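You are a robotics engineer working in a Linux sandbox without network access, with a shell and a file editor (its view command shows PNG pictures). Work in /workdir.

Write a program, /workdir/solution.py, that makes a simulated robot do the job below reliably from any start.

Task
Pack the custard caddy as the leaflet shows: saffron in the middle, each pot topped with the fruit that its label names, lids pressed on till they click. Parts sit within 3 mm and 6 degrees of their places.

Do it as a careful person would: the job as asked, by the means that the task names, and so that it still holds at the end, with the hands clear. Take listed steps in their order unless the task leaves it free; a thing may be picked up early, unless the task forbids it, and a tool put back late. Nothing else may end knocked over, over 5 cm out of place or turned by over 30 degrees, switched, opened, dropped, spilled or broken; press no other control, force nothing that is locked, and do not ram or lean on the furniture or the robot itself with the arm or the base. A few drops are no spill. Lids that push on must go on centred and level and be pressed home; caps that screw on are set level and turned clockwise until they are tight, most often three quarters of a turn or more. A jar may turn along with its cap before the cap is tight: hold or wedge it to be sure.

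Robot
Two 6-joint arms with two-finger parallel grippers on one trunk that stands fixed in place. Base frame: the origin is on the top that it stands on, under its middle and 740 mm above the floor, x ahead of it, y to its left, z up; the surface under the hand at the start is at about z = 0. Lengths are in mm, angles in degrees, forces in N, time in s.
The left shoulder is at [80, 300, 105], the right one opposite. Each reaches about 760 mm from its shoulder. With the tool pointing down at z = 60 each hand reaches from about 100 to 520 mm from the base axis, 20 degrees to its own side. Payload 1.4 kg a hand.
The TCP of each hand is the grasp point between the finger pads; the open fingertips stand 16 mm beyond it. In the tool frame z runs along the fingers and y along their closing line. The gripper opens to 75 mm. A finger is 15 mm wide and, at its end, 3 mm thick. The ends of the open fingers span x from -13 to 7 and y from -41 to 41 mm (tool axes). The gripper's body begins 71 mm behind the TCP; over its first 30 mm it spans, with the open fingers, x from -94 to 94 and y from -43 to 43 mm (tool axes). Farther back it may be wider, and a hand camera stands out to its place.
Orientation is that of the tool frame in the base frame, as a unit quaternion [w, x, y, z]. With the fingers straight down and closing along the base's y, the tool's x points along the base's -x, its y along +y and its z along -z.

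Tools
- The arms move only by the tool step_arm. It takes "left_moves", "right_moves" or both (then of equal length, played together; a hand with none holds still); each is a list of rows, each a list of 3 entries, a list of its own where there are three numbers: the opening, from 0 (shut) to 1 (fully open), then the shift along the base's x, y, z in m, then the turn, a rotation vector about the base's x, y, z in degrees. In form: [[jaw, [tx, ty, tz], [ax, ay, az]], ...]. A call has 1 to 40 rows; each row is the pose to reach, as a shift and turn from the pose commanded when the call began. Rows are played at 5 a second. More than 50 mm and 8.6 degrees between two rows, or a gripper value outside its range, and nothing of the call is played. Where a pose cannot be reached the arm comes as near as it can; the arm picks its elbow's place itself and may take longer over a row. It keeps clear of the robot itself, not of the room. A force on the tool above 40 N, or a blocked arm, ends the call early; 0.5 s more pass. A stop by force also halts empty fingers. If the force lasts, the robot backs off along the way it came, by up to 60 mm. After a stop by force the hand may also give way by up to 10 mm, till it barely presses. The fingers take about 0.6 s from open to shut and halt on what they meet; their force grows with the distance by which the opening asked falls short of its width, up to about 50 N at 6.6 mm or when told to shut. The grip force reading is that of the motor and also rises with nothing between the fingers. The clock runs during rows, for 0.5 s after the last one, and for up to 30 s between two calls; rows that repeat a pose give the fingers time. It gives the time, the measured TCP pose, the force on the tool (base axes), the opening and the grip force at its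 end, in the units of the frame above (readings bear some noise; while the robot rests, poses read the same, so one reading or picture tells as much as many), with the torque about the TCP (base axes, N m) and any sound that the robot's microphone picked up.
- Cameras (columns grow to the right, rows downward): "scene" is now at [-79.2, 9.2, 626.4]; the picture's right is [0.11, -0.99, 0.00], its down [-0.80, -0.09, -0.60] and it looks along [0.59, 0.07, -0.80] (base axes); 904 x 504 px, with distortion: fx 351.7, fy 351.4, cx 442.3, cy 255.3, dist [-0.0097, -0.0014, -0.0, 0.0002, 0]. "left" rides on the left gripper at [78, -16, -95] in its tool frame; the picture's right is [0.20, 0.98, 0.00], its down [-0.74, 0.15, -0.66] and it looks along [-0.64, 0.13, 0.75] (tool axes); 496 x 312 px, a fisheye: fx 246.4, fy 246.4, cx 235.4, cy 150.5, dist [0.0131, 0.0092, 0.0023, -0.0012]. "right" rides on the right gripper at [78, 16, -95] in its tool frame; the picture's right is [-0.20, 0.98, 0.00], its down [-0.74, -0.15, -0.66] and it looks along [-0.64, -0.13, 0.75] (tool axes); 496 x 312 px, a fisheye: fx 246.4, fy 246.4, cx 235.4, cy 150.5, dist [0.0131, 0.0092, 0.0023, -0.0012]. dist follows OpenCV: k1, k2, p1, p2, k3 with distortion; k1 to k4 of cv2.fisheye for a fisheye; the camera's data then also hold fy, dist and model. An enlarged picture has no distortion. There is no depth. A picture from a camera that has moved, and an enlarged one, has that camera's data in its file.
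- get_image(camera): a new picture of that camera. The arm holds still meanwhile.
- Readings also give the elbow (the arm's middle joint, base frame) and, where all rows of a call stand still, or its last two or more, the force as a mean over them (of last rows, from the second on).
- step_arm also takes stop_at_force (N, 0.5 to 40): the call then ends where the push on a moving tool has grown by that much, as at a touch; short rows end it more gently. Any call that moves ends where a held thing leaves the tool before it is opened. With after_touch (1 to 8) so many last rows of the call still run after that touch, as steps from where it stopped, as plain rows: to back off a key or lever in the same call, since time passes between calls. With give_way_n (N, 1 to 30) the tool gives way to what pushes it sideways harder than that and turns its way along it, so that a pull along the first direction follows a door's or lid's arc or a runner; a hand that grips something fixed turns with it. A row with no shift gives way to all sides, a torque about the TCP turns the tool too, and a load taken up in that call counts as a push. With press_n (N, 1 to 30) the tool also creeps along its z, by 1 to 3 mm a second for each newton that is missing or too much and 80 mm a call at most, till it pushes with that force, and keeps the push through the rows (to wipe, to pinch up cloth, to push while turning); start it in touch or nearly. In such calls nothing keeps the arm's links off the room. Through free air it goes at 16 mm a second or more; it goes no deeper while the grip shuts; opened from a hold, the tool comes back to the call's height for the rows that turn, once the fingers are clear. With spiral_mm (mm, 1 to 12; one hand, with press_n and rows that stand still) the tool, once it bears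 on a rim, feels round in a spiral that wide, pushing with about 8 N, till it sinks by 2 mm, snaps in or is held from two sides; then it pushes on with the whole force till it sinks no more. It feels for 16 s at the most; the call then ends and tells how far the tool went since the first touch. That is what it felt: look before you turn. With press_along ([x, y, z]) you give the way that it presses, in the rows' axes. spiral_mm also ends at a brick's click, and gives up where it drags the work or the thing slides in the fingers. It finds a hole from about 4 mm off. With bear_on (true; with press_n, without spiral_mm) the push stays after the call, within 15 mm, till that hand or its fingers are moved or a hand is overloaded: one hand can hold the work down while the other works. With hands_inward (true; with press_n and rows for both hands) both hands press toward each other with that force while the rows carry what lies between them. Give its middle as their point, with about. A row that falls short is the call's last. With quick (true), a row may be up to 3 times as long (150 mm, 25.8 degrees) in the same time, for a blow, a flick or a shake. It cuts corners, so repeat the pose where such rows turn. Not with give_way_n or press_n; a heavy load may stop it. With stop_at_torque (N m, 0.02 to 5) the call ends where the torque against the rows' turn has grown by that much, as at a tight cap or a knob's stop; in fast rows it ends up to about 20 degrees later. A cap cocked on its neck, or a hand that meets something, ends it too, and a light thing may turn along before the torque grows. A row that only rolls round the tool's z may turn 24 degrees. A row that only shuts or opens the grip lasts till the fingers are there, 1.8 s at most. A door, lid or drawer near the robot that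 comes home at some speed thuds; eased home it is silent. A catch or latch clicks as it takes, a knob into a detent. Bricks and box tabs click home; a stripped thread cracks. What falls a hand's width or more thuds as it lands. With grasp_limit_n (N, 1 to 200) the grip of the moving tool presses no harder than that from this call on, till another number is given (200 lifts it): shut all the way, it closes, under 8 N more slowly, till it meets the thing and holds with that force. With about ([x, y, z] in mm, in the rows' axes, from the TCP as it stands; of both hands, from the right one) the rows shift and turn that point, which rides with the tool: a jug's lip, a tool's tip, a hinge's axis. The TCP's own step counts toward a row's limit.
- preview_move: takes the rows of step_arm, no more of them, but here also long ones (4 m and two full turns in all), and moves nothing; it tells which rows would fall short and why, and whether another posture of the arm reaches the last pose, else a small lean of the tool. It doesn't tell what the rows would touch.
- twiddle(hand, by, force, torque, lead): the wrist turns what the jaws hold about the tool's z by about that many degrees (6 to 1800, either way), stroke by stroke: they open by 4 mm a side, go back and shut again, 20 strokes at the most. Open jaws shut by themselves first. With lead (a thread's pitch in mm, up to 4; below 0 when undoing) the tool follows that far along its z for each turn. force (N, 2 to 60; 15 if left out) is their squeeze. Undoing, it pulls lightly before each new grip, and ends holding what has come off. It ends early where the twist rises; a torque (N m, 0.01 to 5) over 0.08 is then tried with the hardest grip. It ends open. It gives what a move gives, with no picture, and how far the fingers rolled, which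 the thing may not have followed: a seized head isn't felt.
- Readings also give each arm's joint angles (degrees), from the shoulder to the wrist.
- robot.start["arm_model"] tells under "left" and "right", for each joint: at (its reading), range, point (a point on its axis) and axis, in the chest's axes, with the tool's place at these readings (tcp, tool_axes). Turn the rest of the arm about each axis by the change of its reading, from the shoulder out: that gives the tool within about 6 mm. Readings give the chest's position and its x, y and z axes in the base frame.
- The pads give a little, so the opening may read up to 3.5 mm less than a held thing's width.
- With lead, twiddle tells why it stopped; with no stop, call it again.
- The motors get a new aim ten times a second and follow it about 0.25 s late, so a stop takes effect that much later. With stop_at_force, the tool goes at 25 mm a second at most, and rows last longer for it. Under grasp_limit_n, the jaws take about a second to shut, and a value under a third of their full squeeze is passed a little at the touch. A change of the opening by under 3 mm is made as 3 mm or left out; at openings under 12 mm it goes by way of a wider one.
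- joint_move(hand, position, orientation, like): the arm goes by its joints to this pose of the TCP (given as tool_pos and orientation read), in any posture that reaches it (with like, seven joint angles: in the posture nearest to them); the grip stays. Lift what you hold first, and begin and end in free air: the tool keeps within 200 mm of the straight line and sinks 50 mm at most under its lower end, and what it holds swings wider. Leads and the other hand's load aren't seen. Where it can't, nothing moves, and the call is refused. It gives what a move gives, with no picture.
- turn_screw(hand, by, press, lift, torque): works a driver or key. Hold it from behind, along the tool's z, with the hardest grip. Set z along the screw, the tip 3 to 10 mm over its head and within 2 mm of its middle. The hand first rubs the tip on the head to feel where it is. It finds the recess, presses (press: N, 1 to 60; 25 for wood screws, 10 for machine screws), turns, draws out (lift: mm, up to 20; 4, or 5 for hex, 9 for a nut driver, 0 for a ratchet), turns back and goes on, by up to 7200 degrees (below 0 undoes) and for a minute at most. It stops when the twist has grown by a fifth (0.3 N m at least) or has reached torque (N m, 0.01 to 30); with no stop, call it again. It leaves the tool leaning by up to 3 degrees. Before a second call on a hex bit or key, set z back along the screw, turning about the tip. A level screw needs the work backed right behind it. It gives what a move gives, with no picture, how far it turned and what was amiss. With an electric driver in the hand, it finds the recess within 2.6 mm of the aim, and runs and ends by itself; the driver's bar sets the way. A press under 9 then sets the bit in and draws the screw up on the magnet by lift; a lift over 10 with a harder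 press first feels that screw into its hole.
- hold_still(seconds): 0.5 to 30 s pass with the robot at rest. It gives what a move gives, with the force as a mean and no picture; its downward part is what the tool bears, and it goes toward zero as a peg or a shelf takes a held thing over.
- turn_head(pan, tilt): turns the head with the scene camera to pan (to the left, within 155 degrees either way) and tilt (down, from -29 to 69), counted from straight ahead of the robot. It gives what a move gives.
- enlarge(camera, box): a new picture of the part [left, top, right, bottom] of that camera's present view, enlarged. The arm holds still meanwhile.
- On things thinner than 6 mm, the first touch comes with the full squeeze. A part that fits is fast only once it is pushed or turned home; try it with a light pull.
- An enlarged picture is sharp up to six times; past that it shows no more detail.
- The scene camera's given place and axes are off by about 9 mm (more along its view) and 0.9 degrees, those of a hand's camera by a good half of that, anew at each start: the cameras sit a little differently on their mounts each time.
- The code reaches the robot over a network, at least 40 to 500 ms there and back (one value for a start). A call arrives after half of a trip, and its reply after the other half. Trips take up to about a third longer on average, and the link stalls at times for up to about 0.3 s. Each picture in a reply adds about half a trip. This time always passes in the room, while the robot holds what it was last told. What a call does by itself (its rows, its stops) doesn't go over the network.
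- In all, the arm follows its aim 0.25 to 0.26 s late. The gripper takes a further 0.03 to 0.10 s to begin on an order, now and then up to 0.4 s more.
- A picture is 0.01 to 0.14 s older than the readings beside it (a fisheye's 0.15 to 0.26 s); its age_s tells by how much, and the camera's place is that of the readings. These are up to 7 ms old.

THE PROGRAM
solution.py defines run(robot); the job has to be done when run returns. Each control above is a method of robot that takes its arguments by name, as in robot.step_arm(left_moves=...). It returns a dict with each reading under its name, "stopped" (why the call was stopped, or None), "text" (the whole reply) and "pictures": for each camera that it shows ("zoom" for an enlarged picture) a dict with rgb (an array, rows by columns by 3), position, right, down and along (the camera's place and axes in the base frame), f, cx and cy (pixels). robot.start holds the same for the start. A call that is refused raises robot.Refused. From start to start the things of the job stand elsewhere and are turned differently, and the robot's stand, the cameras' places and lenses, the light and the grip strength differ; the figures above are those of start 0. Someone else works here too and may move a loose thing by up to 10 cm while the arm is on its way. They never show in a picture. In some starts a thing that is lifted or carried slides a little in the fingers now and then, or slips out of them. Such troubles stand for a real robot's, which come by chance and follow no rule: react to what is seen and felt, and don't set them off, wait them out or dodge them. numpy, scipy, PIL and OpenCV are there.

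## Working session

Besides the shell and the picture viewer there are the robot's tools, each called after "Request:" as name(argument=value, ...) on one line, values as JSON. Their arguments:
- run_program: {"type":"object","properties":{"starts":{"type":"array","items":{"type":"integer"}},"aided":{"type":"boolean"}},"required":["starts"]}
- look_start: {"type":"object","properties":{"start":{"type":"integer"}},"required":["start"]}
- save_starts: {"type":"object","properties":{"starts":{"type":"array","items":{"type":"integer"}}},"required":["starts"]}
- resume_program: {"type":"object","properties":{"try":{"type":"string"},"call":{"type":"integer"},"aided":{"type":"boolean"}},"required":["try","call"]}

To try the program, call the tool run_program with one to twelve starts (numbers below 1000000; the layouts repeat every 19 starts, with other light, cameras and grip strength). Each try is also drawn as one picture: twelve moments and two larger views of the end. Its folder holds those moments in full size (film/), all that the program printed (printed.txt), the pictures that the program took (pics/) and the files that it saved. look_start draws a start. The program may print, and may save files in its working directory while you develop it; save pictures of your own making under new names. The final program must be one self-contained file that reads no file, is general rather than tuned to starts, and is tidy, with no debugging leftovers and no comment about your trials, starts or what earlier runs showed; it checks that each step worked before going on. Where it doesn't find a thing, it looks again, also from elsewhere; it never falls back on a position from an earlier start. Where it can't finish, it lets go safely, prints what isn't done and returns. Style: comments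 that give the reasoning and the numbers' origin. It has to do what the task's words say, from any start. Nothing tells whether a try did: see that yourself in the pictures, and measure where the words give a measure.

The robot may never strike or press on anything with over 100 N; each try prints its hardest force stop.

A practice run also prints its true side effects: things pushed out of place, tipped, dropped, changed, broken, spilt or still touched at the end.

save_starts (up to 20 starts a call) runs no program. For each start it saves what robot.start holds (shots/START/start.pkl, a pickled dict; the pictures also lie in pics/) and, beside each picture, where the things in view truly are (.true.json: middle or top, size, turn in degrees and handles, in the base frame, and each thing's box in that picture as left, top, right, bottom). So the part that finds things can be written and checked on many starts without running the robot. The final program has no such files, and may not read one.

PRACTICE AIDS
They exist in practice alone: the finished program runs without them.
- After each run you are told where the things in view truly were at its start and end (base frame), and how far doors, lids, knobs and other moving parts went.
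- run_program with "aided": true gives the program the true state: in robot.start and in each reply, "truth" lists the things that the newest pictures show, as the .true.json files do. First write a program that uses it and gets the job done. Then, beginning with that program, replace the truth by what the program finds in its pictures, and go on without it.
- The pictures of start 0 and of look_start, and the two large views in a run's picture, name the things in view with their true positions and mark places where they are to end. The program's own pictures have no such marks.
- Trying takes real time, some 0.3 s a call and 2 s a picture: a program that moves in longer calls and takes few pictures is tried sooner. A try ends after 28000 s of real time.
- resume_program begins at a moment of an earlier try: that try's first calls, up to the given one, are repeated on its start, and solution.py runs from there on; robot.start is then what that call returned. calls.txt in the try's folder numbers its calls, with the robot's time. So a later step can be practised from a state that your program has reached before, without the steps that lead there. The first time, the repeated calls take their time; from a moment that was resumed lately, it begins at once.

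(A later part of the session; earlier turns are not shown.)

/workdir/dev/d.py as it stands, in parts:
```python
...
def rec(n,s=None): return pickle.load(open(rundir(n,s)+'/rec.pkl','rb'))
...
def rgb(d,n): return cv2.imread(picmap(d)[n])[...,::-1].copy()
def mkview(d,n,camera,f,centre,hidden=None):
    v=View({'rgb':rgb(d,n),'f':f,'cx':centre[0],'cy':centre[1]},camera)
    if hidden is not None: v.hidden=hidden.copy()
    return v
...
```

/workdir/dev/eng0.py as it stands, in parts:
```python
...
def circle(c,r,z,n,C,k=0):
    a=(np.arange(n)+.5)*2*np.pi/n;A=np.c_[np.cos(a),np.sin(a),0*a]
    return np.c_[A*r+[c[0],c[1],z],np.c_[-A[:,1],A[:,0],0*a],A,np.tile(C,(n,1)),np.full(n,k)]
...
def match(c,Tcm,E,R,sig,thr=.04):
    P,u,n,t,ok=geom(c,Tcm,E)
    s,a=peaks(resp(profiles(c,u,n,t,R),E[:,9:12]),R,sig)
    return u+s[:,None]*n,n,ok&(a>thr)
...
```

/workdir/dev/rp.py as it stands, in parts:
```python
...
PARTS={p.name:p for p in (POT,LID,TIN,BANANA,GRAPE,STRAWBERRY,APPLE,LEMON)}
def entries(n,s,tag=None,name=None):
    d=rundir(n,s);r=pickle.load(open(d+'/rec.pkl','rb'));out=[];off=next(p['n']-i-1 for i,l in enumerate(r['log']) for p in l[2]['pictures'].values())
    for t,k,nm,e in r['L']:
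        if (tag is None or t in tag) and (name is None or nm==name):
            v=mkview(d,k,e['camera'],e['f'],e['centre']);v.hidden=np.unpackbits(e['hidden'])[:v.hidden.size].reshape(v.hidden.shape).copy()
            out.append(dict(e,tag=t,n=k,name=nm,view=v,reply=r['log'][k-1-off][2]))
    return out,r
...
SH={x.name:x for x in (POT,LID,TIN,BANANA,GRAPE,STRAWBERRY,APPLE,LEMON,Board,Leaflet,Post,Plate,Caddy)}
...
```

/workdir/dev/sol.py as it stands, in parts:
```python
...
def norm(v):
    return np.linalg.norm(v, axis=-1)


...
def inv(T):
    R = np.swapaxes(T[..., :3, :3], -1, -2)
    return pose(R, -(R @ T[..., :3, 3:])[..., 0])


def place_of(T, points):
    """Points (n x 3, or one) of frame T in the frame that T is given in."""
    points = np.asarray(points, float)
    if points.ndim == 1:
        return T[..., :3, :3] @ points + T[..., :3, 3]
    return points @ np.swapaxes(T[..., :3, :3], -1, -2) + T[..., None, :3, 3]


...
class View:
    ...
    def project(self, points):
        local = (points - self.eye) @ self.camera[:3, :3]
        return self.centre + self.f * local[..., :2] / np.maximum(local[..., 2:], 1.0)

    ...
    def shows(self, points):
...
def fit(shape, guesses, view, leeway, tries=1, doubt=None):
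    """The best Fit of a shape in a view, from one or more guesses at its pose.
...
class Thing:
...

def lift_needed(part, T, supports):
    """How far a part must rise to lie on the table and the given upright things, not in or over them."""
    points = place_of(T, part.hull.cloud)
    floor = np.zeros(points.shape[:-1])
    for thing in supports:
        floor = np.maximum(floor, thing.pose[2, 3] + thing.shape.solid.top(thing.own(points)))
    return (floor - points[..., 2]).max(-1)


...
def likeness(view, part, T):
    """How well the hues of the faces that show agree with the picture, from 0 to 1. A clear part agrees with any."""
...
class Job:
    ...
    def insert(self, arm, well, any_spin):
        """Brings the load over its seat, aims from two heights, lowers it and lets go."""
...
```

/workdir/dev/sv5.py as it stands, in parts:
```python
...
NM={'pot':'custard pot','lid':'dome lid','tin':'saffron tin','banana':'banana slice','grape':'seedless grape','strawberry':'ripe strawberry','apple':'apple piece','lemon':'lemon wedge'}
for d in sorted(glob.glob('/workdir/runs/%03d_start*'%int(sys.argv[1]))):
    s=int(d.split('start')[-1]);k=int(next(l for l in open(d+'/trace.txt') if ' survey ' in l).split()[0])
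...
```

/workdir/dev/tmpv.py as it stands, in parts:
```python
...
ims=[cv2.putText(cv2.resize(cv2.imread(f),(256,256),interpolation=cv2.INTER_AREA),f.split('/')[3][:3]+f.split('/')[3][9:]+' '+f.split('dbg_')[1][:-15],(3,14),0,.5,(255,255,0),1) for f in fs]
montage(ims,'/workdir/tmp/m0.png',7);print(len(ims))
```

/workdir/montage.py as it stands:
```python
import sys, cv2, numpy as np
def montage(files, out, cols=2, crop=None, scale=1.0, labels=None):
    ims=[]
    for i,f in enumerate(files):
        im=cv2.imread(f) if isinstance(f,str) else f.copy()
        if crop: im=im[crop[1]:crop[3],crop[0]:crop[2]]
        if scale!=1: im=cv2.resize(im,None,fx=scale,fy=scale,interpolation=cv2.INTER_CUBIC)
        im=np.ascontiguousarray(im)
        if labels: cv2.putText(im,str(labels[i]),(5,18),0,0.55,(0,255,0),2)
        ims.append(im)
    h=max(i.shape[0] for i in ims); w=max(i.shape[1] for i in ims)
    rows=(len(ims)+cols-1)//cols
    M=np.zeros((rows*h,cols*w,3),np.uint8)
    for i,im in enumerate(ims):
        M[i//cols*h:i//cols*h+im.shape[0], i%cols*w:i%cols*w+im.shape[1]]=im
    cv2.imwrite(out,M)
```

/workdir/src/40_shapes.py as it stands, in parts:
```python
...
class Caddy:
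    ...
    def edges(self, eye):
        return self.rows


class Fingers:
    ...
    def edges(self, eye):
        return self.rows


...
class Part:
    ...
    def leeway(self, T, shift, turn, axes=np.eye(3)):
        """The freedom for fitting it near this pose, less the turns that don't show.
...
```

Request:
run_program(starts=[226,227,228,229,230,231,232,233,234,235], aided=true)

```text
start 226: the program ran to its end; ended at 1307 s after 692 calls; force stops 0; side effects: none; picture: runs/037_start226/film.png
truly, at the start (base frame, mm): custard caddy middle [317.0, 0.0, 15.0], turned -90.0 degrees; saffron tin middle [214.0, 129.0, 25.0], turned 175.0 degrees; custard pot middle [483.0, 284.0, 27.0], turned -61.0 degrees; custard pot middle [268.0, 271.0, 37.0], turned 90.0 degrees; custard pot middle [355.0, 416.0, 34.0], turned 64.0 degrees; custard pot middle [361.0, 320.0, 37.0], turned 13.0 degrees; ripe strawberry middle [164.0, -107.0, 14.0], turned 43.0 degrees; seedless grape middle [221.0, -129.0, 11.0], turned -79.0 degrees; apple piece middle [171.0, -162.0, 11.0], turned 165.0 degrees; banana slice middle [265.0, 400.0, 18.0], turned -91.0 degrees; dome lid middle [268.0, -271.0, 32.0], turned 90.0 degrees; dome lid middle [285.0, -399.0, 32.0], turned -61.0 degrees; dome lid middle [368.0, -271.0, 32.0], turned 90.0 degrees; dome lid middle [371.0, -160.0, 32.0], turned -90.0 degrees; pot board middle [318.0, 275.0, 5.0], turned -90.0 degrees; lid board middle [318.0, -275.0, 5.0], turned -90.0 degrees
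truly, at the end (base frame, mm): custard caddy middle [318.0, 0.0, 15.0], turned -90.0 degrees; saffron tin middle [320.0, -1.0, 31.0], turned 29.0 degrees; custard pot middle [370.0, 50.0, 38.0], turned 148.0 degrees; custard pot middle [269.0, -50.0, 38.0], turned -30.0 degrees; custard pot middle [270.0, 50.0, 38.0], turned -151.0 degrees; custard pot middle [369.0, -50.0, 38.0], turned -52.0 degrees; ripe strawberry middle [268.0, 48.0, 69.0], turned -91.0 degrees; seedless grape middle [267.0, -41.0, 66.0], turned -50.0 degrees; apple piece middle [370.0, 50.0, 66.0], turned -89.0 degrees; banana slice middle [371.0, -51.0, 63.0], turned -152.0 degrees; dome lid middle [269.0, -50.0, 79.0], turned 76.0 degrees; dome lid middle [370.0, 50.0, 79.0], turned 95.0 degrees; dome lid middle [270.0, 50.0, 79.0], turned 91.0 degrees; dome lid middle [369.0, -50.0, 79.0], turned -110.0 degrees; pot board middle [318.0, 275.0, 5.0], turned -90.0 degrees; lid board middle [318.0, -275.0, 5.0], turned -90.0 degrees
Starting afresh: the pot slipped in the fingers.
Starting afresh: the pot slipped in the fingers.
Starting afresh: the banana slipped in the fingers.
Starting afresh: the grape slipped in the fingers.
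Starting afresh: the lid slipped in the fingers.
Starting afresh: the lid slipped in the fingers.
The caddy is packed.
calls 692 real 1959 cpu 291

start 227: the program ran to its end; ended at 1656 s after 614 calls; force stops 0; side effects: none; picture: runs/037_start227/film.png
truly, at the start (base frame, mm): custard caddy middle [349.0, 67.0, 15.0], turned 180.0 degrees; saffron tin middle [398.0, 233.0, 30.0], turned -90.0 degrees; custard pot middle [384.0, 471.0, 33.0], turned 86.0 degrees; custard pot middle [258.0, 311.0, 37.0], turned 45.0 degrees; custard pot middle [268.0, 501.0, 27.0], turned 80.0 degrees; custard pot middle [368.0, 321.0, 37.0], turned 90.0 degrees; ripe strawberry middle [147.0, -161.0, 14.0], turned -19.0 degrees; seedless grape middle [207.0, -81.0, 21.0], turned 168.0 degrees; apple piece middle [201.0, -140.0, 21.0], turned 101.0 degrees; dome lid middle [264.0, -221.0, 32.0], turned -8.0 degrees; dome lid middle [234.0, -308.0, 32.0], turned -55.0 degrees; dome lid middle [366.0, -201.0, 32.0], turned 89.0 degrees; dome lid middle [350.0, -102.0, 32.0], turned -131.0 degrees; pot board middle [318.0, 325.0, 5.0], turned -90.0 degrees; lemon wedge middle [318.0, 233.0, 20.0], turned 175.0 degrees; lid board middle [315.0, -204.0, 5.0], turned -91.0 degrees
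truly, at the end (base frame, mm): custard caddy middle [349.0, 67.0, 15.0], turned 180.0 degrees; saffron tin middle [407.0, 281.0, 30.0], turned -89.0 degrees; custard pot middle [384.0, 471.0, 33.0], turned 86.0 degrees; custard pot middle [258.0, 311.0, 37.0], turned 45.0 degrees; custard pot middle [268.0, 501.0, 27.0], turned 80.0 degrees; custard pot middle [368.0, 321.0, 37.0], turned 90.0 degrees; ripe strawberry middle [147.0, -161.0, 14.0], turned -19.0 degrees; seedless grape middle [207.0, -81.0, 21.0], turned 168.0 degrees; apple piece middle [201.0, -140.0, 21.0], turned 101.0 degrees; banana slice middle [171.0, 394.0, 8.0], turned 71.0 degrees; dome lid middle [264.0, -221.0, 32.0], turned -8.0 degrees; dome lid middle [234.0, -308.0, 32.0], turned -55.0 degrees; dome lid middle [366.0, -201.0, 32.0], turned 89.0 degrees; dome lid middle [350.0, -102.0, 32.0], turned -131.0 degrees; pot board middle [318.0, 325.0, 5.0], turned -90.0 degrees; lemon wedge middle [318.0, 233.0, 20.0], turned 175.0 degrees
Starting afresh: the tin isn't where it was.
Starting afresh: no tin is in sight.
Starting afresh: no tin is in sight.
Starting afresh: no tin is in sight.
Starting afresh: no tin is in sight.
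Starting afresh: no tin is in sight.
Not done: the tin at the middle well, the pot at the apple well, the pot at the banana well, the pot at the strawberry well, the pot at the grape well, the apple at the apple well, the banana at the banana well, the strawberry at the strawberry well, the grape at the grape well, the lid at the apple well, the lid at the banana well, the lid at the strawberry well, the lid at the grape well.
calls 614 real 3478 cpu 895

start 228: the program ran to its end; ended at 1343 s after 724 calls; force stops 0; side effects: none; picture: runs/037_start228/film.png
truly, at the start (base frame, mm): custard caddy middle [363.0, 12.0, 15.0], turned -98.0 degrees; saffron tin middle [507.0, 365.0, 24.0], turned 95.0 degrees; custard pot middle [252.0, 399.0, 37.0], turned -126.0 degrees; custard pot middle [318.0, 271.0, 37.0], turned 90.0 degrees; custard pot middle [428.0, 454.0, 27.0], turned 8.0 degrees; custard pot middle [418.0, 271.0, 37.0], turned 90.0 degrees; ripe strawberry middle [203.0, -130.0, 14.0], turned 112.0 degrees; seedless grape middle [500.0, -259.0, 11.0], turned -29.0 degrees; apple piece middle [344.0, -179.0, 21.0], turned 54.0 degrees; banana slice middle [239.0, 218.0, 14.0], turned 165.0 degrees; dome lid middle [345.0, -267.0, 32.0], turned -3.0 degrees; dome lid middle [298.0, -455.0, 22.0], turned 41.0 degrees; dome lid middle [418.0, -261.0, 32.0], turned 89.0 degrees; dome lid middle [420.0, -441.0, 22.0], turned 89.0 degrees; pot board middle [368.0, 275.0, 5.0], turned -90.0 degrees; lid board middle [368.0, -264.0, 5.0], turned -91.0 degrees
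truly, at the end (base frame, mm): custard caddy middle [363.0, 12.0, 15.0], turned -98.0 degrees; saffron tin middle [366.0, 12.0, 31.0], turned 53.0 degrees; custard pot middle [421.0, 54.0, 38.0], turned -4.0 degrees; custard pot middle [407.0, -45.0, 38.0], turned 93.0 degrees; custard pot middle [309.0, -31.0, 38.0], turned 0.0 degrees; custard pot middle [324.0, 69.0, 38.0], turned -61.0 degrees; ripe strawberry middle [322.0, 67.0, 69.0], turned -96.0 degrees; seedless grape middle [309.0, -29.0, 66.0], turned 28.0 degrees; apple piece middle [423.0, 55.0, 66.0], turned -98.0 degrees; banana slice middle [418.0, 123.0, 14.0], turned -54.0 degrees; dome lid middle [345.0, -267.0, 32.0], turned -3.0 degrees; dome lid middle [298.0, -455.0, 22.0], turned 41.0 degrees; dome lid middle [418.0, -261.0, 32.0], turned 89.0 degrees; dome lid middle [420.0, -441.0, 22.0], turned 89.0 degrees; pot board middle [368.0, 275.0, 5.0], turned -90.0 degrees; lemon wedge middle [358.0, 192.0, 20.0], turned -162.0 degrees
Starting afresh: the pot slipped in the fingers.
Starting afresh: the pot slipped in the fingers.
Starting afresh: the pot slipped in the fingers.
Starting afresh: the pot slipped in the fingers.
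Starting afresh: the pot isn't where it was.
Starting afresh: the strawberry slipped in the fingers.
Starting afresh: the banana slipped in the fingers.
Starting afresh: the banana can't be gripped.
Starting afresh: the banana can't be gripped.
Starting afresh: the banana can't be gripped.
Starting afresh: the banana can't be gripped.
Starting afresh: the banana can't be gripped.
Starting afresh: the banana can't be gripped.
Starting afresh: the banana can't be gripped.
Not done: the banana at the banana well, the lid at the apple well, the lid at the banana well, the lid at the strawberry well, the lid at the grape well.
calls 724 real 2555 cpu 495

start 229: the program ran to its end; ended at 1375 s after 694 calls; force stops 0; side effects: none; picture: runs/037_start229/film.png
truly, at the start (base frame, mm): custard caddy middle [317.0, -100.0, 15.0], turned -90.0 degrees; saffron tin middle [234.0, 286.0, 30.0], turned -171.0 degrees; custard pot middle [177.0, 111.0, 32.0], turned 10.0 degrees; custard pot middle [289.0, 169.0, 37.0], turned 169.0 degrees; custard pot middle [160.0, 211.0, 27.0], turned 101.0 degrees; custard pot middle [368.0, 171.0, 37.0], turned 90.0 degrees; ripe strawberry middle [147.0, -181.0, 14.0], turned 153.0 degrees; seedless grape middle [161.0, -249.0, 11.0], turned 36.0 degrees; apple piece middle [238.0, -302.0, 21.0], turned -143.0 degrees; banana slice middle [235.0, 34.0, 13.0], turned 9.0 degrees; dome lid middle [262.0, -424.0, 32.0], turned 98.0 degrees; dome lid middle [297.0, -576.0, 27.0], turned 19.0 degrees; dome lid middle [373.0, -417.0, 32.0], turned 87.0 degrees; dome lid middle [390.0, -500.0, 32.0], turned -113.0 degrees; pot board middle [318.0, 175.0, 5.0], turned -90.0 degrees; lid board middle [323.0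, -419.0, 5.0], turned -93.0 degrees
truly, at the end (base frame, mm): custard caddy middle [318.0, -100.0, 15.0], turned -90.0 degrees; saffron tin middle [319.0, -100.0, 31.0], turned 103.0 degrees; custard pot middle [370.0, -150.0, 38.0], turned -51.0 degrees; custard pot middle [270.0, -151.0, 38.0], turned 73.0 degrees; custard pot middle [370.0, -49.0, 38.0], turned -50.0 degrees; custard pot middle [269.0, -50.0, 38.0], turned 79.0 degrees; ripe strawberry middle [270.0, -50.0, 69.0], turned -91.0 degrees; seedless grape middle [270.0, -149.0, 66.0], turned 82.0 degrees; apple piece middle [370.0, -51.0, 66.0], turned -91.0 degrees; banana slice middle [369.0, -151.0, 63.0], turned -68.0 degrees; dome lid middle [270.0, -151.0, 79.0], turned -45.0 degrees; dome lid middle [370.0, -49.0, 79.0], turned -174.0 degrees; dome lid middle [370.0, -150.0, 79.0], turned 67.0 degrees; dome lid middle [269.0, -50.0, 80.0], turned -93.0 degrees; lid board middle [323.0, -419.0, 5.0], turned -93.0 degrees; pot board middle [318.0, 175.0, 5.0], turned -90.0 degrees
Starting afresh: the pot slipped in the fingers.
Starting afresh: the pot slipped in the fingers.
Starting afresh: the banana slipped in the fingers.
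Starting afresh: the grape slipped in the fingers.
Starting afresh: the lid slipped in the fingers.
Starting afresh: the lid slipped in the fingers.
The caddy is packed.
calls 694 real 2000 cpu 322

start 230: the program ran to its end; ended at 1704 s after 776 calls; force stops 0; side effects: none; picture: runs/037_start230/film.png
truly, at the start (base frame, mm): custard caddy middle [335.0, -17.0, 15.0], turned -89.0 degrees; saffron tin middle [232.0, 136.0, 24.0], turned 38.0 degrees; custard pot middle [339.0, 425.0, 32.0], turned 64.0 degrees; custard pot middle [318.0, 271.0, 37.0], turned 90.0 degrees; custard pot middle [254.0, 436.0, 27.0], turned 91.0 degrees; custard pot middle [400.0, 321.0, 37.0], turned -125.0 degrees; ripe strawberry middle [194.0, -152.0, 14.0], turned -59.0 degrees; seedless grape middle [212.0, -403.0, 11.0], turned -156.0 degrees; apple piece middle [464.0, -339.0, 21.0], turned -144.0 degrees; banana slice middle [229.0, 224.0, 8.0], turned -175.0 degrees; dome lid middle [318.0, -271.0, 32.0], turned 90.0 degrees; dome lid middle [225.0, -254.0, 27.0], turned -10.0 degrees; dome lid middle [395.0, -299.0, 32.0], turned -176.0 degrees; dome lid middle [322.0, -445.0, 22.0], turned 74.0 degrees; pot board middle [368.0, 275.0, 5.0], turned -90.0 degrees; lid board middle [368.0, -275.0, 5.0], turned -90.0 degrees
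truly, at the end (base frame, mm): custard caddy middle [335.0, -17.0, 15.0], turned -89.0 degrees; saffron tin middle [338.0, -18.0, 31.0], turned -44.0 degrees; custard pot middle [286.0, 33.0, 38.0], turned -59.0 degrees; custard pot middle [287.0, -68.0, 38.0], turned -11.0 degrees; custard pot middle [386.0, 33.0, 38.0], turned 81.0 degrees; custard pot middle [387.0, -67.0, 38.0], turned -94.0 degrees; ripe strawberry middle [288.0, 31.0, 69.0], turned -90.0 degrees; seedless grape middle [287.0, -67.0, 66.0], turned -160.0 degrees; apple piece middle [384.0, 34.0, 66.0], turned -91.0 degrees; banana slice middle [388.0, -65.0, 63.0], turned 69.0 degrees; dome lid middle [332.0, -336.0, 32.0], turned 86.0 degrees; dome lid middle [225.0, -254.0, 27.0], turned -10.0 degrees; dome lid middle [395.0, -299.0, 32.0], turned -177.0 degrees; dome lid middle [472.0, -63.0, 29.0], turned -65.0 degrees; lid board middle [368.0, -275.0, 5.0], turned -90.0 degrees; pot board middle [368.0, 275.0, 5.0], turned -90.0 degrees
Starting afresh: the pot slipped in the fingers.
Starting afresh: the pot slipped in the fingers.
Starting afresh: the banana slipped in the fingers.
Starting afresh: the banana can't be put there from this grip.
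Starting afresh: the banana can't be put there from this grip.
Starting afresh: the grape slipped in the fingers.
Starting afresh: the lid slipped in the fingers.
Starting afresh: the lid isn't where it was.
Starting afresh: the lid isn't where it was.
Starting afresh: the lid isn't where it was.
Starting afresh: the lid isn't where it was.
Starting afresh: the lid isn't where it was.
Starting afresh: the lid isn't where it was.
Not done: the lid at the apple well, the lid at the banana well, the lid at the strawberry well, the lid at the grape well.
calls 776 real 3743 cpu 982

start 231: the program ran to its end; ended at 1662 s after 785 calls; force stops 0; side effects: none; picture: runs/037_start231/film.png
truly, at the start (base frame, mm): custard caddy middle [363.0, 14.0, 15.0], turned -91.0 degrees; saffron tin middle [390.0, 449.0, 20.0], turned 40.0 degrees; custard pot middle [433.0, 356.0, 37.0], turned -167.0 degrees; custard pot middle [324.0, 273.0, 37.0], turned 91.0 degrees; custard pot middle [222.0, 379.0, 31.0], turned 118.0 degrees; custard pot middle [424.0, 274.0, 37.0], turned 91.0 degrees; ripe strawberry middle [225.0, -103.0, 14.0], turned 10.0 degrees; seedless grape middle [342.0, -161.0, 21.0], turned 149.0 degrees; apple piece middle [254.0, -193.0, 21.0], turned -147.0 degrees; banana slice middle [476.0, 206.0, 18.0], turned 97.0 degrees; dome lid middle [312.0, -320.0, 32.0], turned -16.0 degrees; dome lid middle [314.0, -423.0, 29.0], turned -79.0 degrees; dome lid middle [409.0, -331.0, 32.0], turned 77.0 degrees; dome lid middle [498.0, -275.0, 27.0], turned 10.0 degrees; lid board middle [355.0, -283.0, 5.0], turned -90.0 degrees; pot board middle [374.0, 277.0, 5.0], turned -89.0 degrees
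truly, at the end (base frame, mm): custard caddy middle [363.0, 14.0, 15.0], turned -91.0 degrees; saffron tin middle [365.0, 14.0, 31.0], turned -60.0 degrees; custard pot middle [316.0, -35.0, 38.0], turned -82.0 degrees; custard pot middle [415.0, 64.0, 38.0], turned -5.0 degrees; custard pot middle [315.0, 64.0, 38.0], turned -166.0 degrees; custard pot middle [414.0, -37.0, 38.0], turned 47.0 degrees; ripe strawberry middle [319.0, 61.0, 69.0], turned -84.0 degrees; seedless grape middle [317.0, -35.0, 65.0], turned -34.0 degrees; apple piece middle [416.0, 63.0, 66.0], turned -90.0 degrees; banana slice middle [415.0, -36.0, 63.0], turned 132.0 degrees; dome lid middle [312.0, -320.0, 32.0], turned -16.0 degrees; dome lid middle [415.0, 64.0, 80.0], turned 46.0 degrees; dome lid middle [330.0, 49.0, 72.0], turned 82.0 degrees; dome lid middle [507.0, -267.0, 29.0], turned -27.0 degrees; lid board middle [355.0, -283.0, 5.0], turned -90.0 degrees; pot board middle [374.0, 277.0, 5.0], turned -89.0 degrees
Starting afresh: the pot slipped in the fingers.
Starting afresh: the pot slipped in the fingers.
Starting afresh: the apple slipped in the fingers.
Starting afresh: the grape slipped in the fingers.
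Starting afresh: the lid slipped in the fingers.
Starting afresh: the lid slipped in the fingers.
Starting afresh: the lid isn't where it was.
Starting afresh: the lid isn't where it was.
Starting afresh: the fingers missed the lid.
Starting afresh: the lid isn't where it was.
Starting afresh: the fingers missed the lid.
Starting afresh: the lid isn't where it was.
Not done: the lid at the banana well, the lid at the strawberry well, the lid at the grape well.
calls 785 real 3919 cpu 1103

start 232: the program ran to its end; ended at 1667 s after 764 calls; force stops 0; side effects: none; picture: runs/037_start232/film.png
truly, at the start (base frame, mm): custard caddy middle [362.0, -56.0, 15.0], turned -93.0 degrees; saffron tin middle [372.0, 399.0, 20.0], turned 7.0 degrees; custard pot middle [252.0, 318.0, 37.0], turned 38.0 degrees; custard pot middle [318.0, 221.0, 37.0], turned 90.0 degrees; custard pot middle [447.0, 324.0, 37.0], turned 102.0 degrees; custard pot middle [409.0, 197.0, 37.0], turned -148.0 degrees; ripe strawberry middle [188.0, -218.0, 14.0], turned 104.0 degrees; seedless grape middle [479.0, -416.0, 21.0], turned 100.0 degrees; apple piece middle [445.0, -478.0, 11.0], turned -21.0 degrees; banana slice middle [468.0, 76.0, 14.0], turned 175.0 degrees; dome lid middle [314.0, -361.0, 32.0], turned 70.0 degrees; dome lid middle [327.0, -477.0, 22.0], turned 154.0 degrees; dome lid middle [423.0, -311.0, 32.0], turned 90.0 degrees; dome lid middle [377.0, -216.0, 32.0], turned 169.0 degrees; lid board middle [373.0, -315.0, 5.0], turned -90.0 degrees; pot board middle [368.0, 225.0, 5.0], turned -90.0 degrees
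truly, at the end (base frame, mm): custard caddy middle [362.0, -56.0, 15.0], turned -93.0 degrees; saffron tin middle [364.0, -56.0, 31.0], turned -67.0 degrees; custard pot middle [317.0, -3.0, 38.0], turned 10.0 degrees; custard pot middle [190.0, -62.0, 27.0], turned -151.0 degrees; custard pot middle [416.0, -9.0, 38.0], turned 31.0 degrees; custard pot middle [411.0, -109.0, 38.0], turned -136.0 degrees; ripe strawberry middle [317.0, -4.0, 68.0], turned 42.0 degrees; seedless grape middle [200.0, -54.0, 55.0], turned 96.0 degrees; apple piece middle [418.0, -11.0, 66.0], turned -93.0 degrees; banana slice middle [411.0, -108.0, 63.0], turned 28.0 degrees; dome lid middle [411.0, -109.0, 80.0], turned 65.0 degrees; dome lid middle [257.0, -246.0, 32.0], turned -77.0 degrees; dome lid middle [502.0, -276.0, 30.0], turned 180.0 degrees; dome lid middle [417.0, -10.0, 80.0], turned 130.0 degrees; lid board middle [373.0, -315.0, 5.0], turned -90.0 degrees; pot board middle [368.0, 225.0, 5.0], turned -90.0 degrees
Starting afresh: the pot slipped in the fingers.
Starting afresh: the pot slipped in the fingers.
Starting afresh: the strawberry slipped in the fingers.
Starting afresh: the grape slipped in the fingers.
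Starting afresh: the lid slipped in the fingers.
Starting afresh: the lid slipped in the fingers.
Starting afresh: the lid doesn't sit in the fingers as it should.
Starting afresh: the lid isn't where it was.
Starting afresh: the lid isn't where it was.
Starting afresh: the lid slipped in the fingers.
Starting afresh: the lid slipped in the fingers.
While giving up: the lid slipped in the fingers.
Not done: the lid at the strawberry well, the lid at the grape well.
calls 764 real 3333 cpu 719

start 233: the program ran to its end; ended at 1663 s after 974 calls; force stops 0; side effects: none; picture: runs/037_start233/film.png
truly, at the start (base frame, mm): custard caddy middle [325.0, -50.0, 15.0], turned 1.0 degrees; saffron tin middle [216.0, 181.0, 20.0], turned -86.0 degrees; custard pot middle [362.0, 351.0, 37.0], turned -8.0 degrees; custard pot middle [318.0, 221.0, 37.0], turned 90.0 degrees; custard pot middle [511.0, 275.0, 32.0], turned 11.0 degrees; custard pot middle [418.0, 221.0, 37.0], turned 90.0 degrees; ripe strawberry middle [283.0, -241.0, 24.0], turned 88.0 degrees; seedless grape middle [463.0, -196.0, 11.0], turned 17.0 degrees; apple piece middle [200.0, -253.0, 11.0], turned 83.0 degrees; banana slice middle [253.0, 296.0, 18.0], turned -17.0 degrees; dome lid middle [322.0, -338.0, 32.0], turned -166.0 degrees; dome lid middle [240.0, -471.0, 27.0], turned -130.0 degrees; dome lid middle [410.0, -331.0, 32.0], turned 88.0 degrees; dome lid middle [453.0, -436.0, 32.0], turned 27.0 degrees; lid board middle [360.0, -334.0, 5.0], turned -92.0 degrees; pot board middle [368.0, 225.0, 5.0], turned -90.0 degrees
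truly, at the end (base frame, mm): custard caddy middle [325.0, -50.0, 15.0], turned 1.0 degrees; saffron tin middle [325.0, -49.0, 31.0], turned -107.0 degrees; custard pot middle [274.0, 2.0, 38.0], turned 113.0 degrees; custard pot middle [375.0, -98.0, 38.0], turned -4.0 degrees; custard pot middle [374.0, 3.0, 38.0], turned -10.0 degrees; custard pot middle [276.0, -98.0, 38.0], turned 111.0 degrees; ripe strawberry middle [278.0, -99.0, 70.0], turned -6.0 degrees; seedless grape middle [375.0, -98.0, 66.0], turned -33.0 degrees; apple piece middle [276.0, 2.0, 66.0], turned 0.0 degrees; banana slice middle [375.0, 3.0, 63.0], turned -43.0 degrees; dome lid middle [375.0, -98.0, 79.0], turned -174.0 degrees; dome lid middle [276.0, -98.0, 79.0], turned -30.0 degrees; dome lid middle [274.0, 2.0, 79.0], turned 106.0 degrees; dome lid middle [374.0, 3.0, 79.0], turned 132.0 degrees; lid board middle [360.0, -334.0, 5.0], turned -92.0 degrees; pot board middle [368.0, 225.0, 5.0], turned -90.0 degrees
Starting afresh: the tin slipped in the fingers.
Starting afresh: the pot slipped in the fingers.
Starting afresh: the pot won't go in.
Starting afresh: the banana slipped in the fingers.
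Starting afresh: the apple slipped in the fingers.
Starting afresh: the fingers missed the apple.
Starting afresh: the fingers missed the apple.
Starting afresh: the lid slipped in the fingers.
Starting afresh: the lid slipped in the fingers.
The caddy is packed.
calls 974 real 2817 cpu 494

start 234: the program ran to its end; ended at 3197 s after 1266 calls; force stops 0; side effects: none; picture: runs/037_start234/film.png
truly, at the start (base frame, mm): custard caddy middle [364.0, 85.0, 15.0], turned -84.0 degrees; saffron tin middle [454.0, -62.0, 30.0], turned -4.0 degrees; custard pot middle [289.0, 553.0, 27.0], turned 175.0 degrees; custard pot middle [318.0, 387.0, 37.0], turned -10.0 degrees; custard pot middle [394.0, 554.0, 27.0], turned 20.0 degrees; custard pot middle [422.0, 413.0, 37.0], turned -113.0 degrees; ripe strawberry middle [199.0, -100.0, 14.0], turned -5.0 degrees; seedless grape middle [373.0, 226.0, 11.0], turned -179.0 degrees; apple piece middle [498.0, -217.0, 18.0], turned 18.0 degrees; banana slice middle [231.0, 454.0, 14.0], turned -94.0 degrees; dome lid middle [337.0, -214.0, 32.0], turned -105.0 degrees; dome lid middle [351.0, -362.0, 22.0], turned 58.0 degrees; dome lid middle [418.0, -171.0, 32.0], turned 90.0 degrees; dome lid middle [491.0, -310.0, 27.0], turned -68.0 degrees; lemon wedge middle [368.0, 283.0, 20.0], turned 175.0 degrees; pot board middle [368.0, 375.0, 5.0], turned -90.0 degrees
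truly, at the end (base frame, mm): custard caddy middle [364.0, 85.0, 15.0], turned -84.0 degrees; saffron tin middle [366.0, 86.0, 31.0], turned 72.0 degrees; custard pot middle [311.0, 131.0, 38.0], turned -104.0 degrees; custard pot middle [420.0, 41.0, 38.0], turned -61.0 degrees; custard pot middle [411.0, 140.0, 38.0], turned -80.0 degrees; custard pot middle [321.0, 31.0, 38.0], turned -143.0 degrees; ripe strawberry middle [311.0, 132.0, 69.0], turned 54.0 degrees; seedless grape middle [321.0, 29.0, 66.0], turned 59.0 degrees; apple piece middle [411.0, 140.0, 66.0], turned -84.0 degrees; banana slice middle [421.0, 39.0, 63.0], turned -17.0 degrees; dome lid middle [411.0, 140.0, 79.0], turned -11.0 degrees; dome lid middle [351.0, -362.0, 22.0], turned 58.0 degrees; dome lid middle [73.0, -63.0, 29.0], turned 160.0 degrees; dome lid middle [568.0, -82.0, 29.0], turned -96.0 degrees; pot board middle [368.0, 375.0, 5.0], turned -90.0 degrees; lemon wedge middle [368.0, 282.0, 20.0], turned 175.0 degrees
Starting afresh: the tin isn't where it was.
Starting afresh: no tin is in sight.
Starting afresh: no tin is in sight.
Starting afresh: no tin is in sight.
Starting afresh: the pot slipped in the fingers.
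Starting afresh: the pot slipped in the fingers.
Starting afresh: the banana slipped in the fingers.
Starting afresh: the strawberry slipped in the fingers.
Starting afresh: the lid slipped in the fingers.
Starting afresh: the lid slipped in the fingers.
Starting afresh: the lid isn't where it was.
Starting afresh: the lid isn't where it was.
Starting afresh: the lid isn't where it was.
Starting afresh: the lid isn't where it was.
Starting afresh: the lid isn't where it was.
Starting afresh: the lid isn't where it was.
Not done: the lid at the banana well, the lid at the strawberry well, the lid at the grape well.
calls 1266 real 5008 cpu 1743

start 235: the program ran to its end; ended at 2677 s after 1179 calls; force stops 0; side effects: none; picture: runs/037_start235/film.png
truly, at the start (base frame, mm): custard caddy middle [317.0, 50.0, 15.0], turned -90.0 degrees; saffron tin middle [211.0, 299.0, 30.0], turned 140.0 degrees; custard pot middle [362.0, 453.0, 37.0], turned -159.0 degrees; custard pot middle [280.0, 331.0, 37.0], turned 90.0 degrees; custard pot middle [471.0, 351.0, 32.0], turned -100.0 degrees; custard pot middle [372.0, 362.0, 37.0], turned 7.0 degrees; ripe strawberry middle [140.0, -117.0, 14.0], turned -11.0 degrees; seedless grape middle [279.0, -403.0, 11.0], turned -22.0 degrees; apple piece middle [367.0, -116.0, 21.0], turned -113.0 degrees; banana slice middle [169.0, 134.0, 8.0], turned -58.0 degrees; dome lid middle [267.0, -269.0, 32.0], turned 90.0 degrees; dome lid middle [362.0, -370.0, 27.0], turned 149.0 degrees; dome lid middle [367.0, -211.0, 32.0], turned 87.0 degrees; dome lid middle [467.0, -281.0, 22.0], turned -19.0 degrees; lemon wedge middle [329.0, 242.0, 20.0], turned 175.0 degrees; pot board middle [330.0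, 335.0, 5.0], turned -90.0 degrees
truly, at the end (base frame, mm): custard caddy middle [318.0, 50.0, 15.0], turned -90.0 degrees; saffron tin middle [320.0, 49.0, 31.0], turned 45.0 degrees; custard pot middle [369.0, 100.0, 38.0], turned 137.0 degrees; custard pot middle [255.0, -140.0, 37.0], turned -156.0 degrees; custard pot middle [383.0, 261.0, 37.0], turned 126.0 degrees; custard pot middle [369.0, 0.0, 38.0], turned 12.0 degrees; ripe strawberry middle [385.0, 254.0, 68.0], turned -169.0 degrees; seedless grape middle [251.0, -129.0, 65.0], turned 127.0 degrees; apple piece middle [372.0, 100.0, 61.0], turned 89.0 degrees; banana slice middle [371.0, -1.0, 63.0], turned 7.0 degrees; dome lid middle [369.0, 100.0, 79.0], turned 169.0 degrees; dome lid middle [452.0, 6.0, 29.0], turned -3.0 degrees; dome lid middle [444.0, 84.0, 32.0], turned 117.0 degrees; dome lid middle [271.0, 100.0, 49.0], turned -5.0 degrees; pot board middle [330.0, 335.0, 5.0], turned -90.0 degrees; lid board middle [317.0, -213.0, 5.0], turned -93.0 degrees
Starting afresh: the pot slipped in the fingers.
Starting afresh: the pot slipped in the fingers.
Starting afresh: the apple slipped in the fingers.
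Starting afresh: the grape slipped in the fingers.
Starting afresh: the lid slipped in the fingers.
Starting afresh: the lid slipped in the fingers.
Starting afresh: the lid isn't where it was.
Starting afresh: the lid doesn't sit in the fingers as it should.
Starting afresh: the lid doesn't sit in the fingers as it should.
Starting afresh: the lid isn't where it was.
Starting afresh: the lid isn't where it was.
Starting afresh: the fingers missed the lid.
Starting afresh: the fingers missed the lid.
Starting afresh: the lid isn't where it was.
Starting afresh: the lid isn't where it was.
Starting afresh: the lid isn't where it was.
Starting afresh: the fingers missed the lid.
Not done: the lid at the banana well, the lid at the strawberry well, the lid at the grape well.
calls 1179 real 5047 cpu 1915
```

```bash
cd /workdir; grep -E "DROP|TROUBLE|pinpoint|fallen|slip" runs/037_start227/trace.txt | cut -c1-160 | head -24;  grep -h pinpoint runs/037_start*/trace.txt | awk '{print $3}' | sort | uniq -c
```

```text
62 TROUBLE the tin isn't where it was
79 pinpoint tin [407. 289.  29.] t0 -> t1 value 0.15 TRUE off [-1.  1.  1.] t0
87 fallen tin [295.  66.  45.] t70 0.40 1.00 0.61 TRUE off [-110. -224.   16.] t0
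96 pinpoint tin [296.  64.  45.] t70 -> t100 value 0.11 TRUE off [-123. -221.    2.] t0
100 fallen tin [272.  56.  46.] t92 0.50 1.00 0.45 TRUE off [-136. -232.   15.] t0
108 pinpoint tin [271.  56.  45.] t92 -> t112 value 0.13 TRUE off [-125. -219.   10.] t0
112 fallen tin [ 149. -155.   16.] t5 0.35 0.97 0.82 TRUE off [-259. -442.  -13.] t0
118 pinpoint tin [ 149. -155.   16.] t5 -> t7 value 0.16 TRUE off [-255. -442.  -12.] t0
137 fallen tin [291.  82.  46.] t94 0.56 0.76 0.45 TRUE off [-117. -204.   16.] t0
145 pinpoint tin [292.  84.  46.] t94 -> t119 value 0.12 TRUE off [-124. -219.   12.] t0
145 fallen tin [286.  58.  52.] t60 0.48 1.00 0.46 TRUE off [-122. -230.   22.] t0
153 pinpoint tin [286.  57.  52.] t60 -> t82 value 0.13 TRUE off [-137. -231.   17.] t0
153 fallen tin [257.  52.  45.] t109 0.53 1.00 0.41 TRUE off [-151. -235.   15.] t0
161 pinpoint tin [257.  52.  45.] t109 -> t117 value 0.15 TRUE off [-147. -228.   22.] t0
165 fallen tin [400. 169.  49.] t20 0.39 0.90 0.61 TRUE off [  -8. -119.   18.] t0
173 pinpoint tin [400. 169.  48.] t21 -> t23 value 0.05 TRUE off [ -15. -144.   33.] t0
181 pinpoint tin [406. 287.  30.] t1 -> t1 value 0.15 TRUE off [-1.  2.  0.] t0
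181 fallen tin [263. 280.  47.] t155 0.56 0.94 0.44 TRUE off [-145.   -7.   17.] t0
187 pinpoint tin [263. 280.  47.] t155 -> t162 value 0.11 TRUE off [-156.   19.    5.] t0
196 TROUBLE no tin is in sight
213 pinpoint tin [407. 289.  29.] t0 -> t1 value 0.17 TRUE off [-0.  1.  1.] t0
221 fallen tin [289.  69.  40.] t76 0.39 1.00 0.67 TRUE off [-116. -221.   11.] t0
230 pinpoint tin [291.  67.  40.] t76 -> t89 value 0.11 TRUE off [-116. -216.    9.] t0
234 fallen tin [272.  56.  45.] t92 0.50 1.00 0.45 TRUE off [-136. -232.   15.] t0
      5 apple
     15 banana
      6 grape
     62 lid
     23 pot
      3 strawberry
     75 tin
```

```bash
cd /workdir && python3 - <<'E'
import re,glob,numpy as np,collections
D=collections.defaultdict(list)
for f in sorted(glob.glob('runs/037_start*/trace.txt')):
    for l in open(f):
        m=re.match(r'(\d+) pinpoint (\w+) \[(.*?)\] t(\d+) -> t(\d+) value ([\d.]+) TRUE (none|off \[(.*?)\] t(\d+))',l)
        if m:
            off=np.linalg.norm([float(x) for x in m[8].split()]) if m[8] else 999
            D[m[2],off<8].append((float(m[6]),f[14:17],m[1],'t%s/%s'%(m[5],m[9])))
for k in sorted(D): print(k,len(D[k]),' '.join('%.2f'%v[0]+('(%s:%s,%s)'%v[1:] if (k[1] and v[0]<0.45) or (not k[1] and v[0]>0.45) else '') for v in sorted(D[k])))
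E
```

```text
('apple', np.False_) 1 0.37
('apple', np.True_) 4 0.58 0.59 0.65 0.77
('banana', np.False_) 1 0.24
('banana', np.True_) 14 0.43(230:386,t47/132) 0.57 0.58 0.59 0.63 0.63 0.68 0.68 0.69 0.69 0.70 0.70 0.70 0.75
('grape', np.True_) 6 0.47 0.57 0.62 0.71 0.71 0.75
('lid', np.False_) 47 0.24 0.25 0.26 0.26 0.27 0.28 0.29 0.30 0.31 0.34 0.34 0.35 0.35 0.36 0.37 0.37 0.37 0.37 0.37 0.38 0.38 0.38 0.39 0.39 0.40 0.40 0.41 0.42 0.42 0.42 0.42 0.42 0.43 0.45 0.45 0.45 0.47(232:635,t20/0) 0.47(232:732,t17/0) 0.48(231:590,t21/41) 0.48(232:707,t6/0) 0.48(234:1105,t21/112) 0.48(235:1037,t19/42) 0.51(234:1171,t15/112) 0.51(234:1261,t22/112) 0.52(234:1142,t17/112) 0.53(234:1205,t17/112) 0.54(234:1234,t18/112)
('lid', np.True_) 15 0.33(235:737,t2/0) 0.38(234:1028,t90/90) 0.48 0.50 0.52 0.53 0.61 0.62 0.68 0.70 0.71 0.74 0.74 0.75 0.76
('pot', np.False_) 2 0.21 0.32
('pot', np.True_) 21 0.32(233:328,t0/0) 0.39(228:294,t90/90) 0.39(232:165,t0/0) 0.39(235:141,t1/0) 0.40(228:208,t90/90) 0.41(228:174,t91/90) 0.43(229:149,t90/89) 0.43(230:120,t17/17) 0.43(232:195,t0/0) 0.44(231:116,t0/0) 0.45 0.46 0.46 0.46 0.47 0.49 0.49 0.51 0.53 0.57 0.57
('strawberry', np.True_) 3 0.52 0.60 0.70
('tin', np.False_) 51 0.02 0.03 0.05 0.11 0.11 0.11 0.11 0.11 0.11 0.11 0.11 0.12 0.12 0.12 0.12 0.12 0.12 0.12 0.12 0.12 0.12 0.12 0.12 0.12 0.12 0.12 0.12 0.12 0.13 0.13 0.13 0.13 0.13 0.13 0.13 0.13 0.13 0.13 0.15 0.15 0.15 0.16 0.16 0.17 0.17 0.17 0.17 0.17 0.20 0.20 0.22
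('tin', np.True_) 24 0.15(227:181,t1/0) 0.15(227:79,t1/0) 0.16(227:311,t1/0) 0.16(227:417,t0/0) 0.16(227:523,t1/0) 0.17(227:213,t1/0) 0.24(234:80,t0/0) 0.24(234:95,t0/0) 0.25(234:141,t0/0) 0.25(234:230,t1/0) 0.25(234:245,t1/0) 0.25(234:384,t0/0) 0.25(234:453,t1/0) 0.25(234:516,t1/0) 0.26(234:399,t1/0) 0.27(234:295,t0/0) 0.29(234:135,t1/0) 0.29(234:289,t1/0) 0.29(234:447,t1/0) 0.30(234:239,t0/0) 0.30(234:393,t1/0) 0.30(234:89,t1/0) 0.32(234:525,t1/0) 0.35(233:120,t2/0)
```

```bash
cd /workdir/dev && cat d.py && cat > pp.py <<'E'
from rp import *
import glob,os
def unpack(d,e):
    v=mkview(d,e['n'],e['camera'],e['f'],e['centre']);v.hidden=np.unpackbits(e['hidden'])[:v.hidden.size].reshape(v.hidden.shape).copy()
    v.plain=False;v.white=e['white'];v.screens=[Thing(SH[n],T) for n,T in e['screens']];return v
def pins(runs,tag='pinpoint',name=None):
    for n in runs:
        for d in sorted(glob.glob('/workdir/runs/%03d_start*'%n)):
            if not os.path.exists(d+'/rec.pkl'): continue
            r=pickle.load(open(d+'/rec.pkl','rb'))
            for t,k,nm,e in r['L']:
                if t==tag and (name is None or nm in name):
                    part=PARTS[nm];m=place_of(e['pose'],part.solid.middle);off=min([norm(p-m) for p,_ in e['truths']]+[999])
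                    yield dict(e,id='%d_%s:%d'%(n,d.split('start')[1],k),part=part,views=[unpack(d,v) for v in e['views']],off=off,sup=[Thing(SH[a],T) for a,T in e['supports']],n=k)
def show(v,part,T,text='',size=300,dots=True):
    im=np.clip(v.rgb[...,::-1]*min(2.5,130/max(v.rgb.mean(),1)),0,255).astype(np.uint8).copy()
    rows=part.edges(place_of(inv(T),v.eye));W=place_of(T,rows[:,:3]);P=v.project(W)
    for p,o in zip(P,v.shows(W)):
        if dots and abs(p).max()<5000: cv2.circle(im,(int(p[0]*8),int(p[1]*8)),10,(0,255,0) if o else (255,0,0),-1,cv2.LINE_AA,3)
    return cv2.putText(cv2.resize(im,(size,size),interpolation=cv2.INTER_AREA),text,(3,14),0,.45,(255,255,0),1)
def sheet(ims,cols=6,fn='/workdir/tmp/m0.png'):
    ims=list(ims);ims+=[0*ims[0]]*(-len(ims)%cols);cv2.imwrite(fn,np.vstack([np.hstack(ims[i:i+cols]) for i in range(0,len(ims),cols)]))
E
cat > /tmp/a.py <<'E'
import sys;sys.path.insert(0,'/workdir/dev')
from pp import *
want=['37_227:79','37_234:80','37_233:120','37_232:635','37_231:590','37_234:1234','37_235:1037','37_235:737','37_234:1028']
ims=[]
for e in pins([37],name=('tin','lid')):
    if e['id'] in want:
        for v in e['views']:
            f=fit(e['part'],e['pose'],v,e['part'].leeway(e['pose'],1,2))
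            ims.append(show(v,e['part'],f.pose,'%s %.2f %.2f %.2f'%(e['id'],f.score,f.shown,likeness(v,e['part'],f.pose))))
sheet(ims)
E
python3 /tmp/a.py
```

```text
import os;os.environ['OMP_NUM_THREADS']=os.environ['OPENBLAS_NUM_THREADS']='1'
import sys,pickle,glob,time,json
sys.path[:0]=['/workdir/dev','/workdir']
from sol import *
from montage import montage
np.set_printoptions(suppress=True,linewidth=170,precision=3)
def rundir(n,s=None): return sorted(glob.glob(f'/workdir/runs/{n:03d}_start{"*" if s is None else s}'))[0]
def rec(n,s=None): return pickle.load(open(rundir(n,s)+'/rec.pkl','rb'))
import functools
@functools.lru_cache(None)
def picmap(d):
    log=pickle.load(open(d+'/rec.pkl','rb'))['log'];ns=[p['n'] for l in log for p in l[2]['pictures'].values()]
    fs=[f for f in sorted(glob.glob(d+'/pics/*.png'),key=lambda f:int(f.split('/')[-1].split('_')[0])) if '/000_' not in f]
    if len(fs)!=len(ns): print('picmap',len(fs),len(ns));fs=fs[-len(ns):]
    return dict(zip(ns,fs))
def rgb(d,n): return cv2.imread(picmap(d)[n])[...,::-1].copy()
def mkview(d,n,camera,f,centre,hidden=None):
    v=View({'rgb':rgb(d,n),'f':f,'cx':centre[0],'cy':centre[1]},camera)
    if hidden is not None: v.hidden=hidden.copy()
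    return v
def draw(v,shape=None,T=None,scale=1,col=(0,255,0),im=None,gain=1):
    if im is None:
        im=cv2.resize(np.clip(v.rgb[...,::-1]*float(gain),0,255).astype(np.uint8),None,fx=scale,fy=scale,interpolation=cv2.INTER_AREA if scale<1 else cv2.INTER_CUBIC)
    if shape is not None:
        rows=shape.edges(place_of(inv(T),v.eye));W=place_of(T,rows[:,:3]);P=v.project(W);ok=v.shows(W)
        for p,o in zip((P+.5)*scale-.5,ok):
            if abs(p).max()<5000: cv2.circle(im,(int(p[0]*8),int(p[1]*8)),8,col if o else (255,0,0),-1,cv2.LINE_AA,3)
    return im
```

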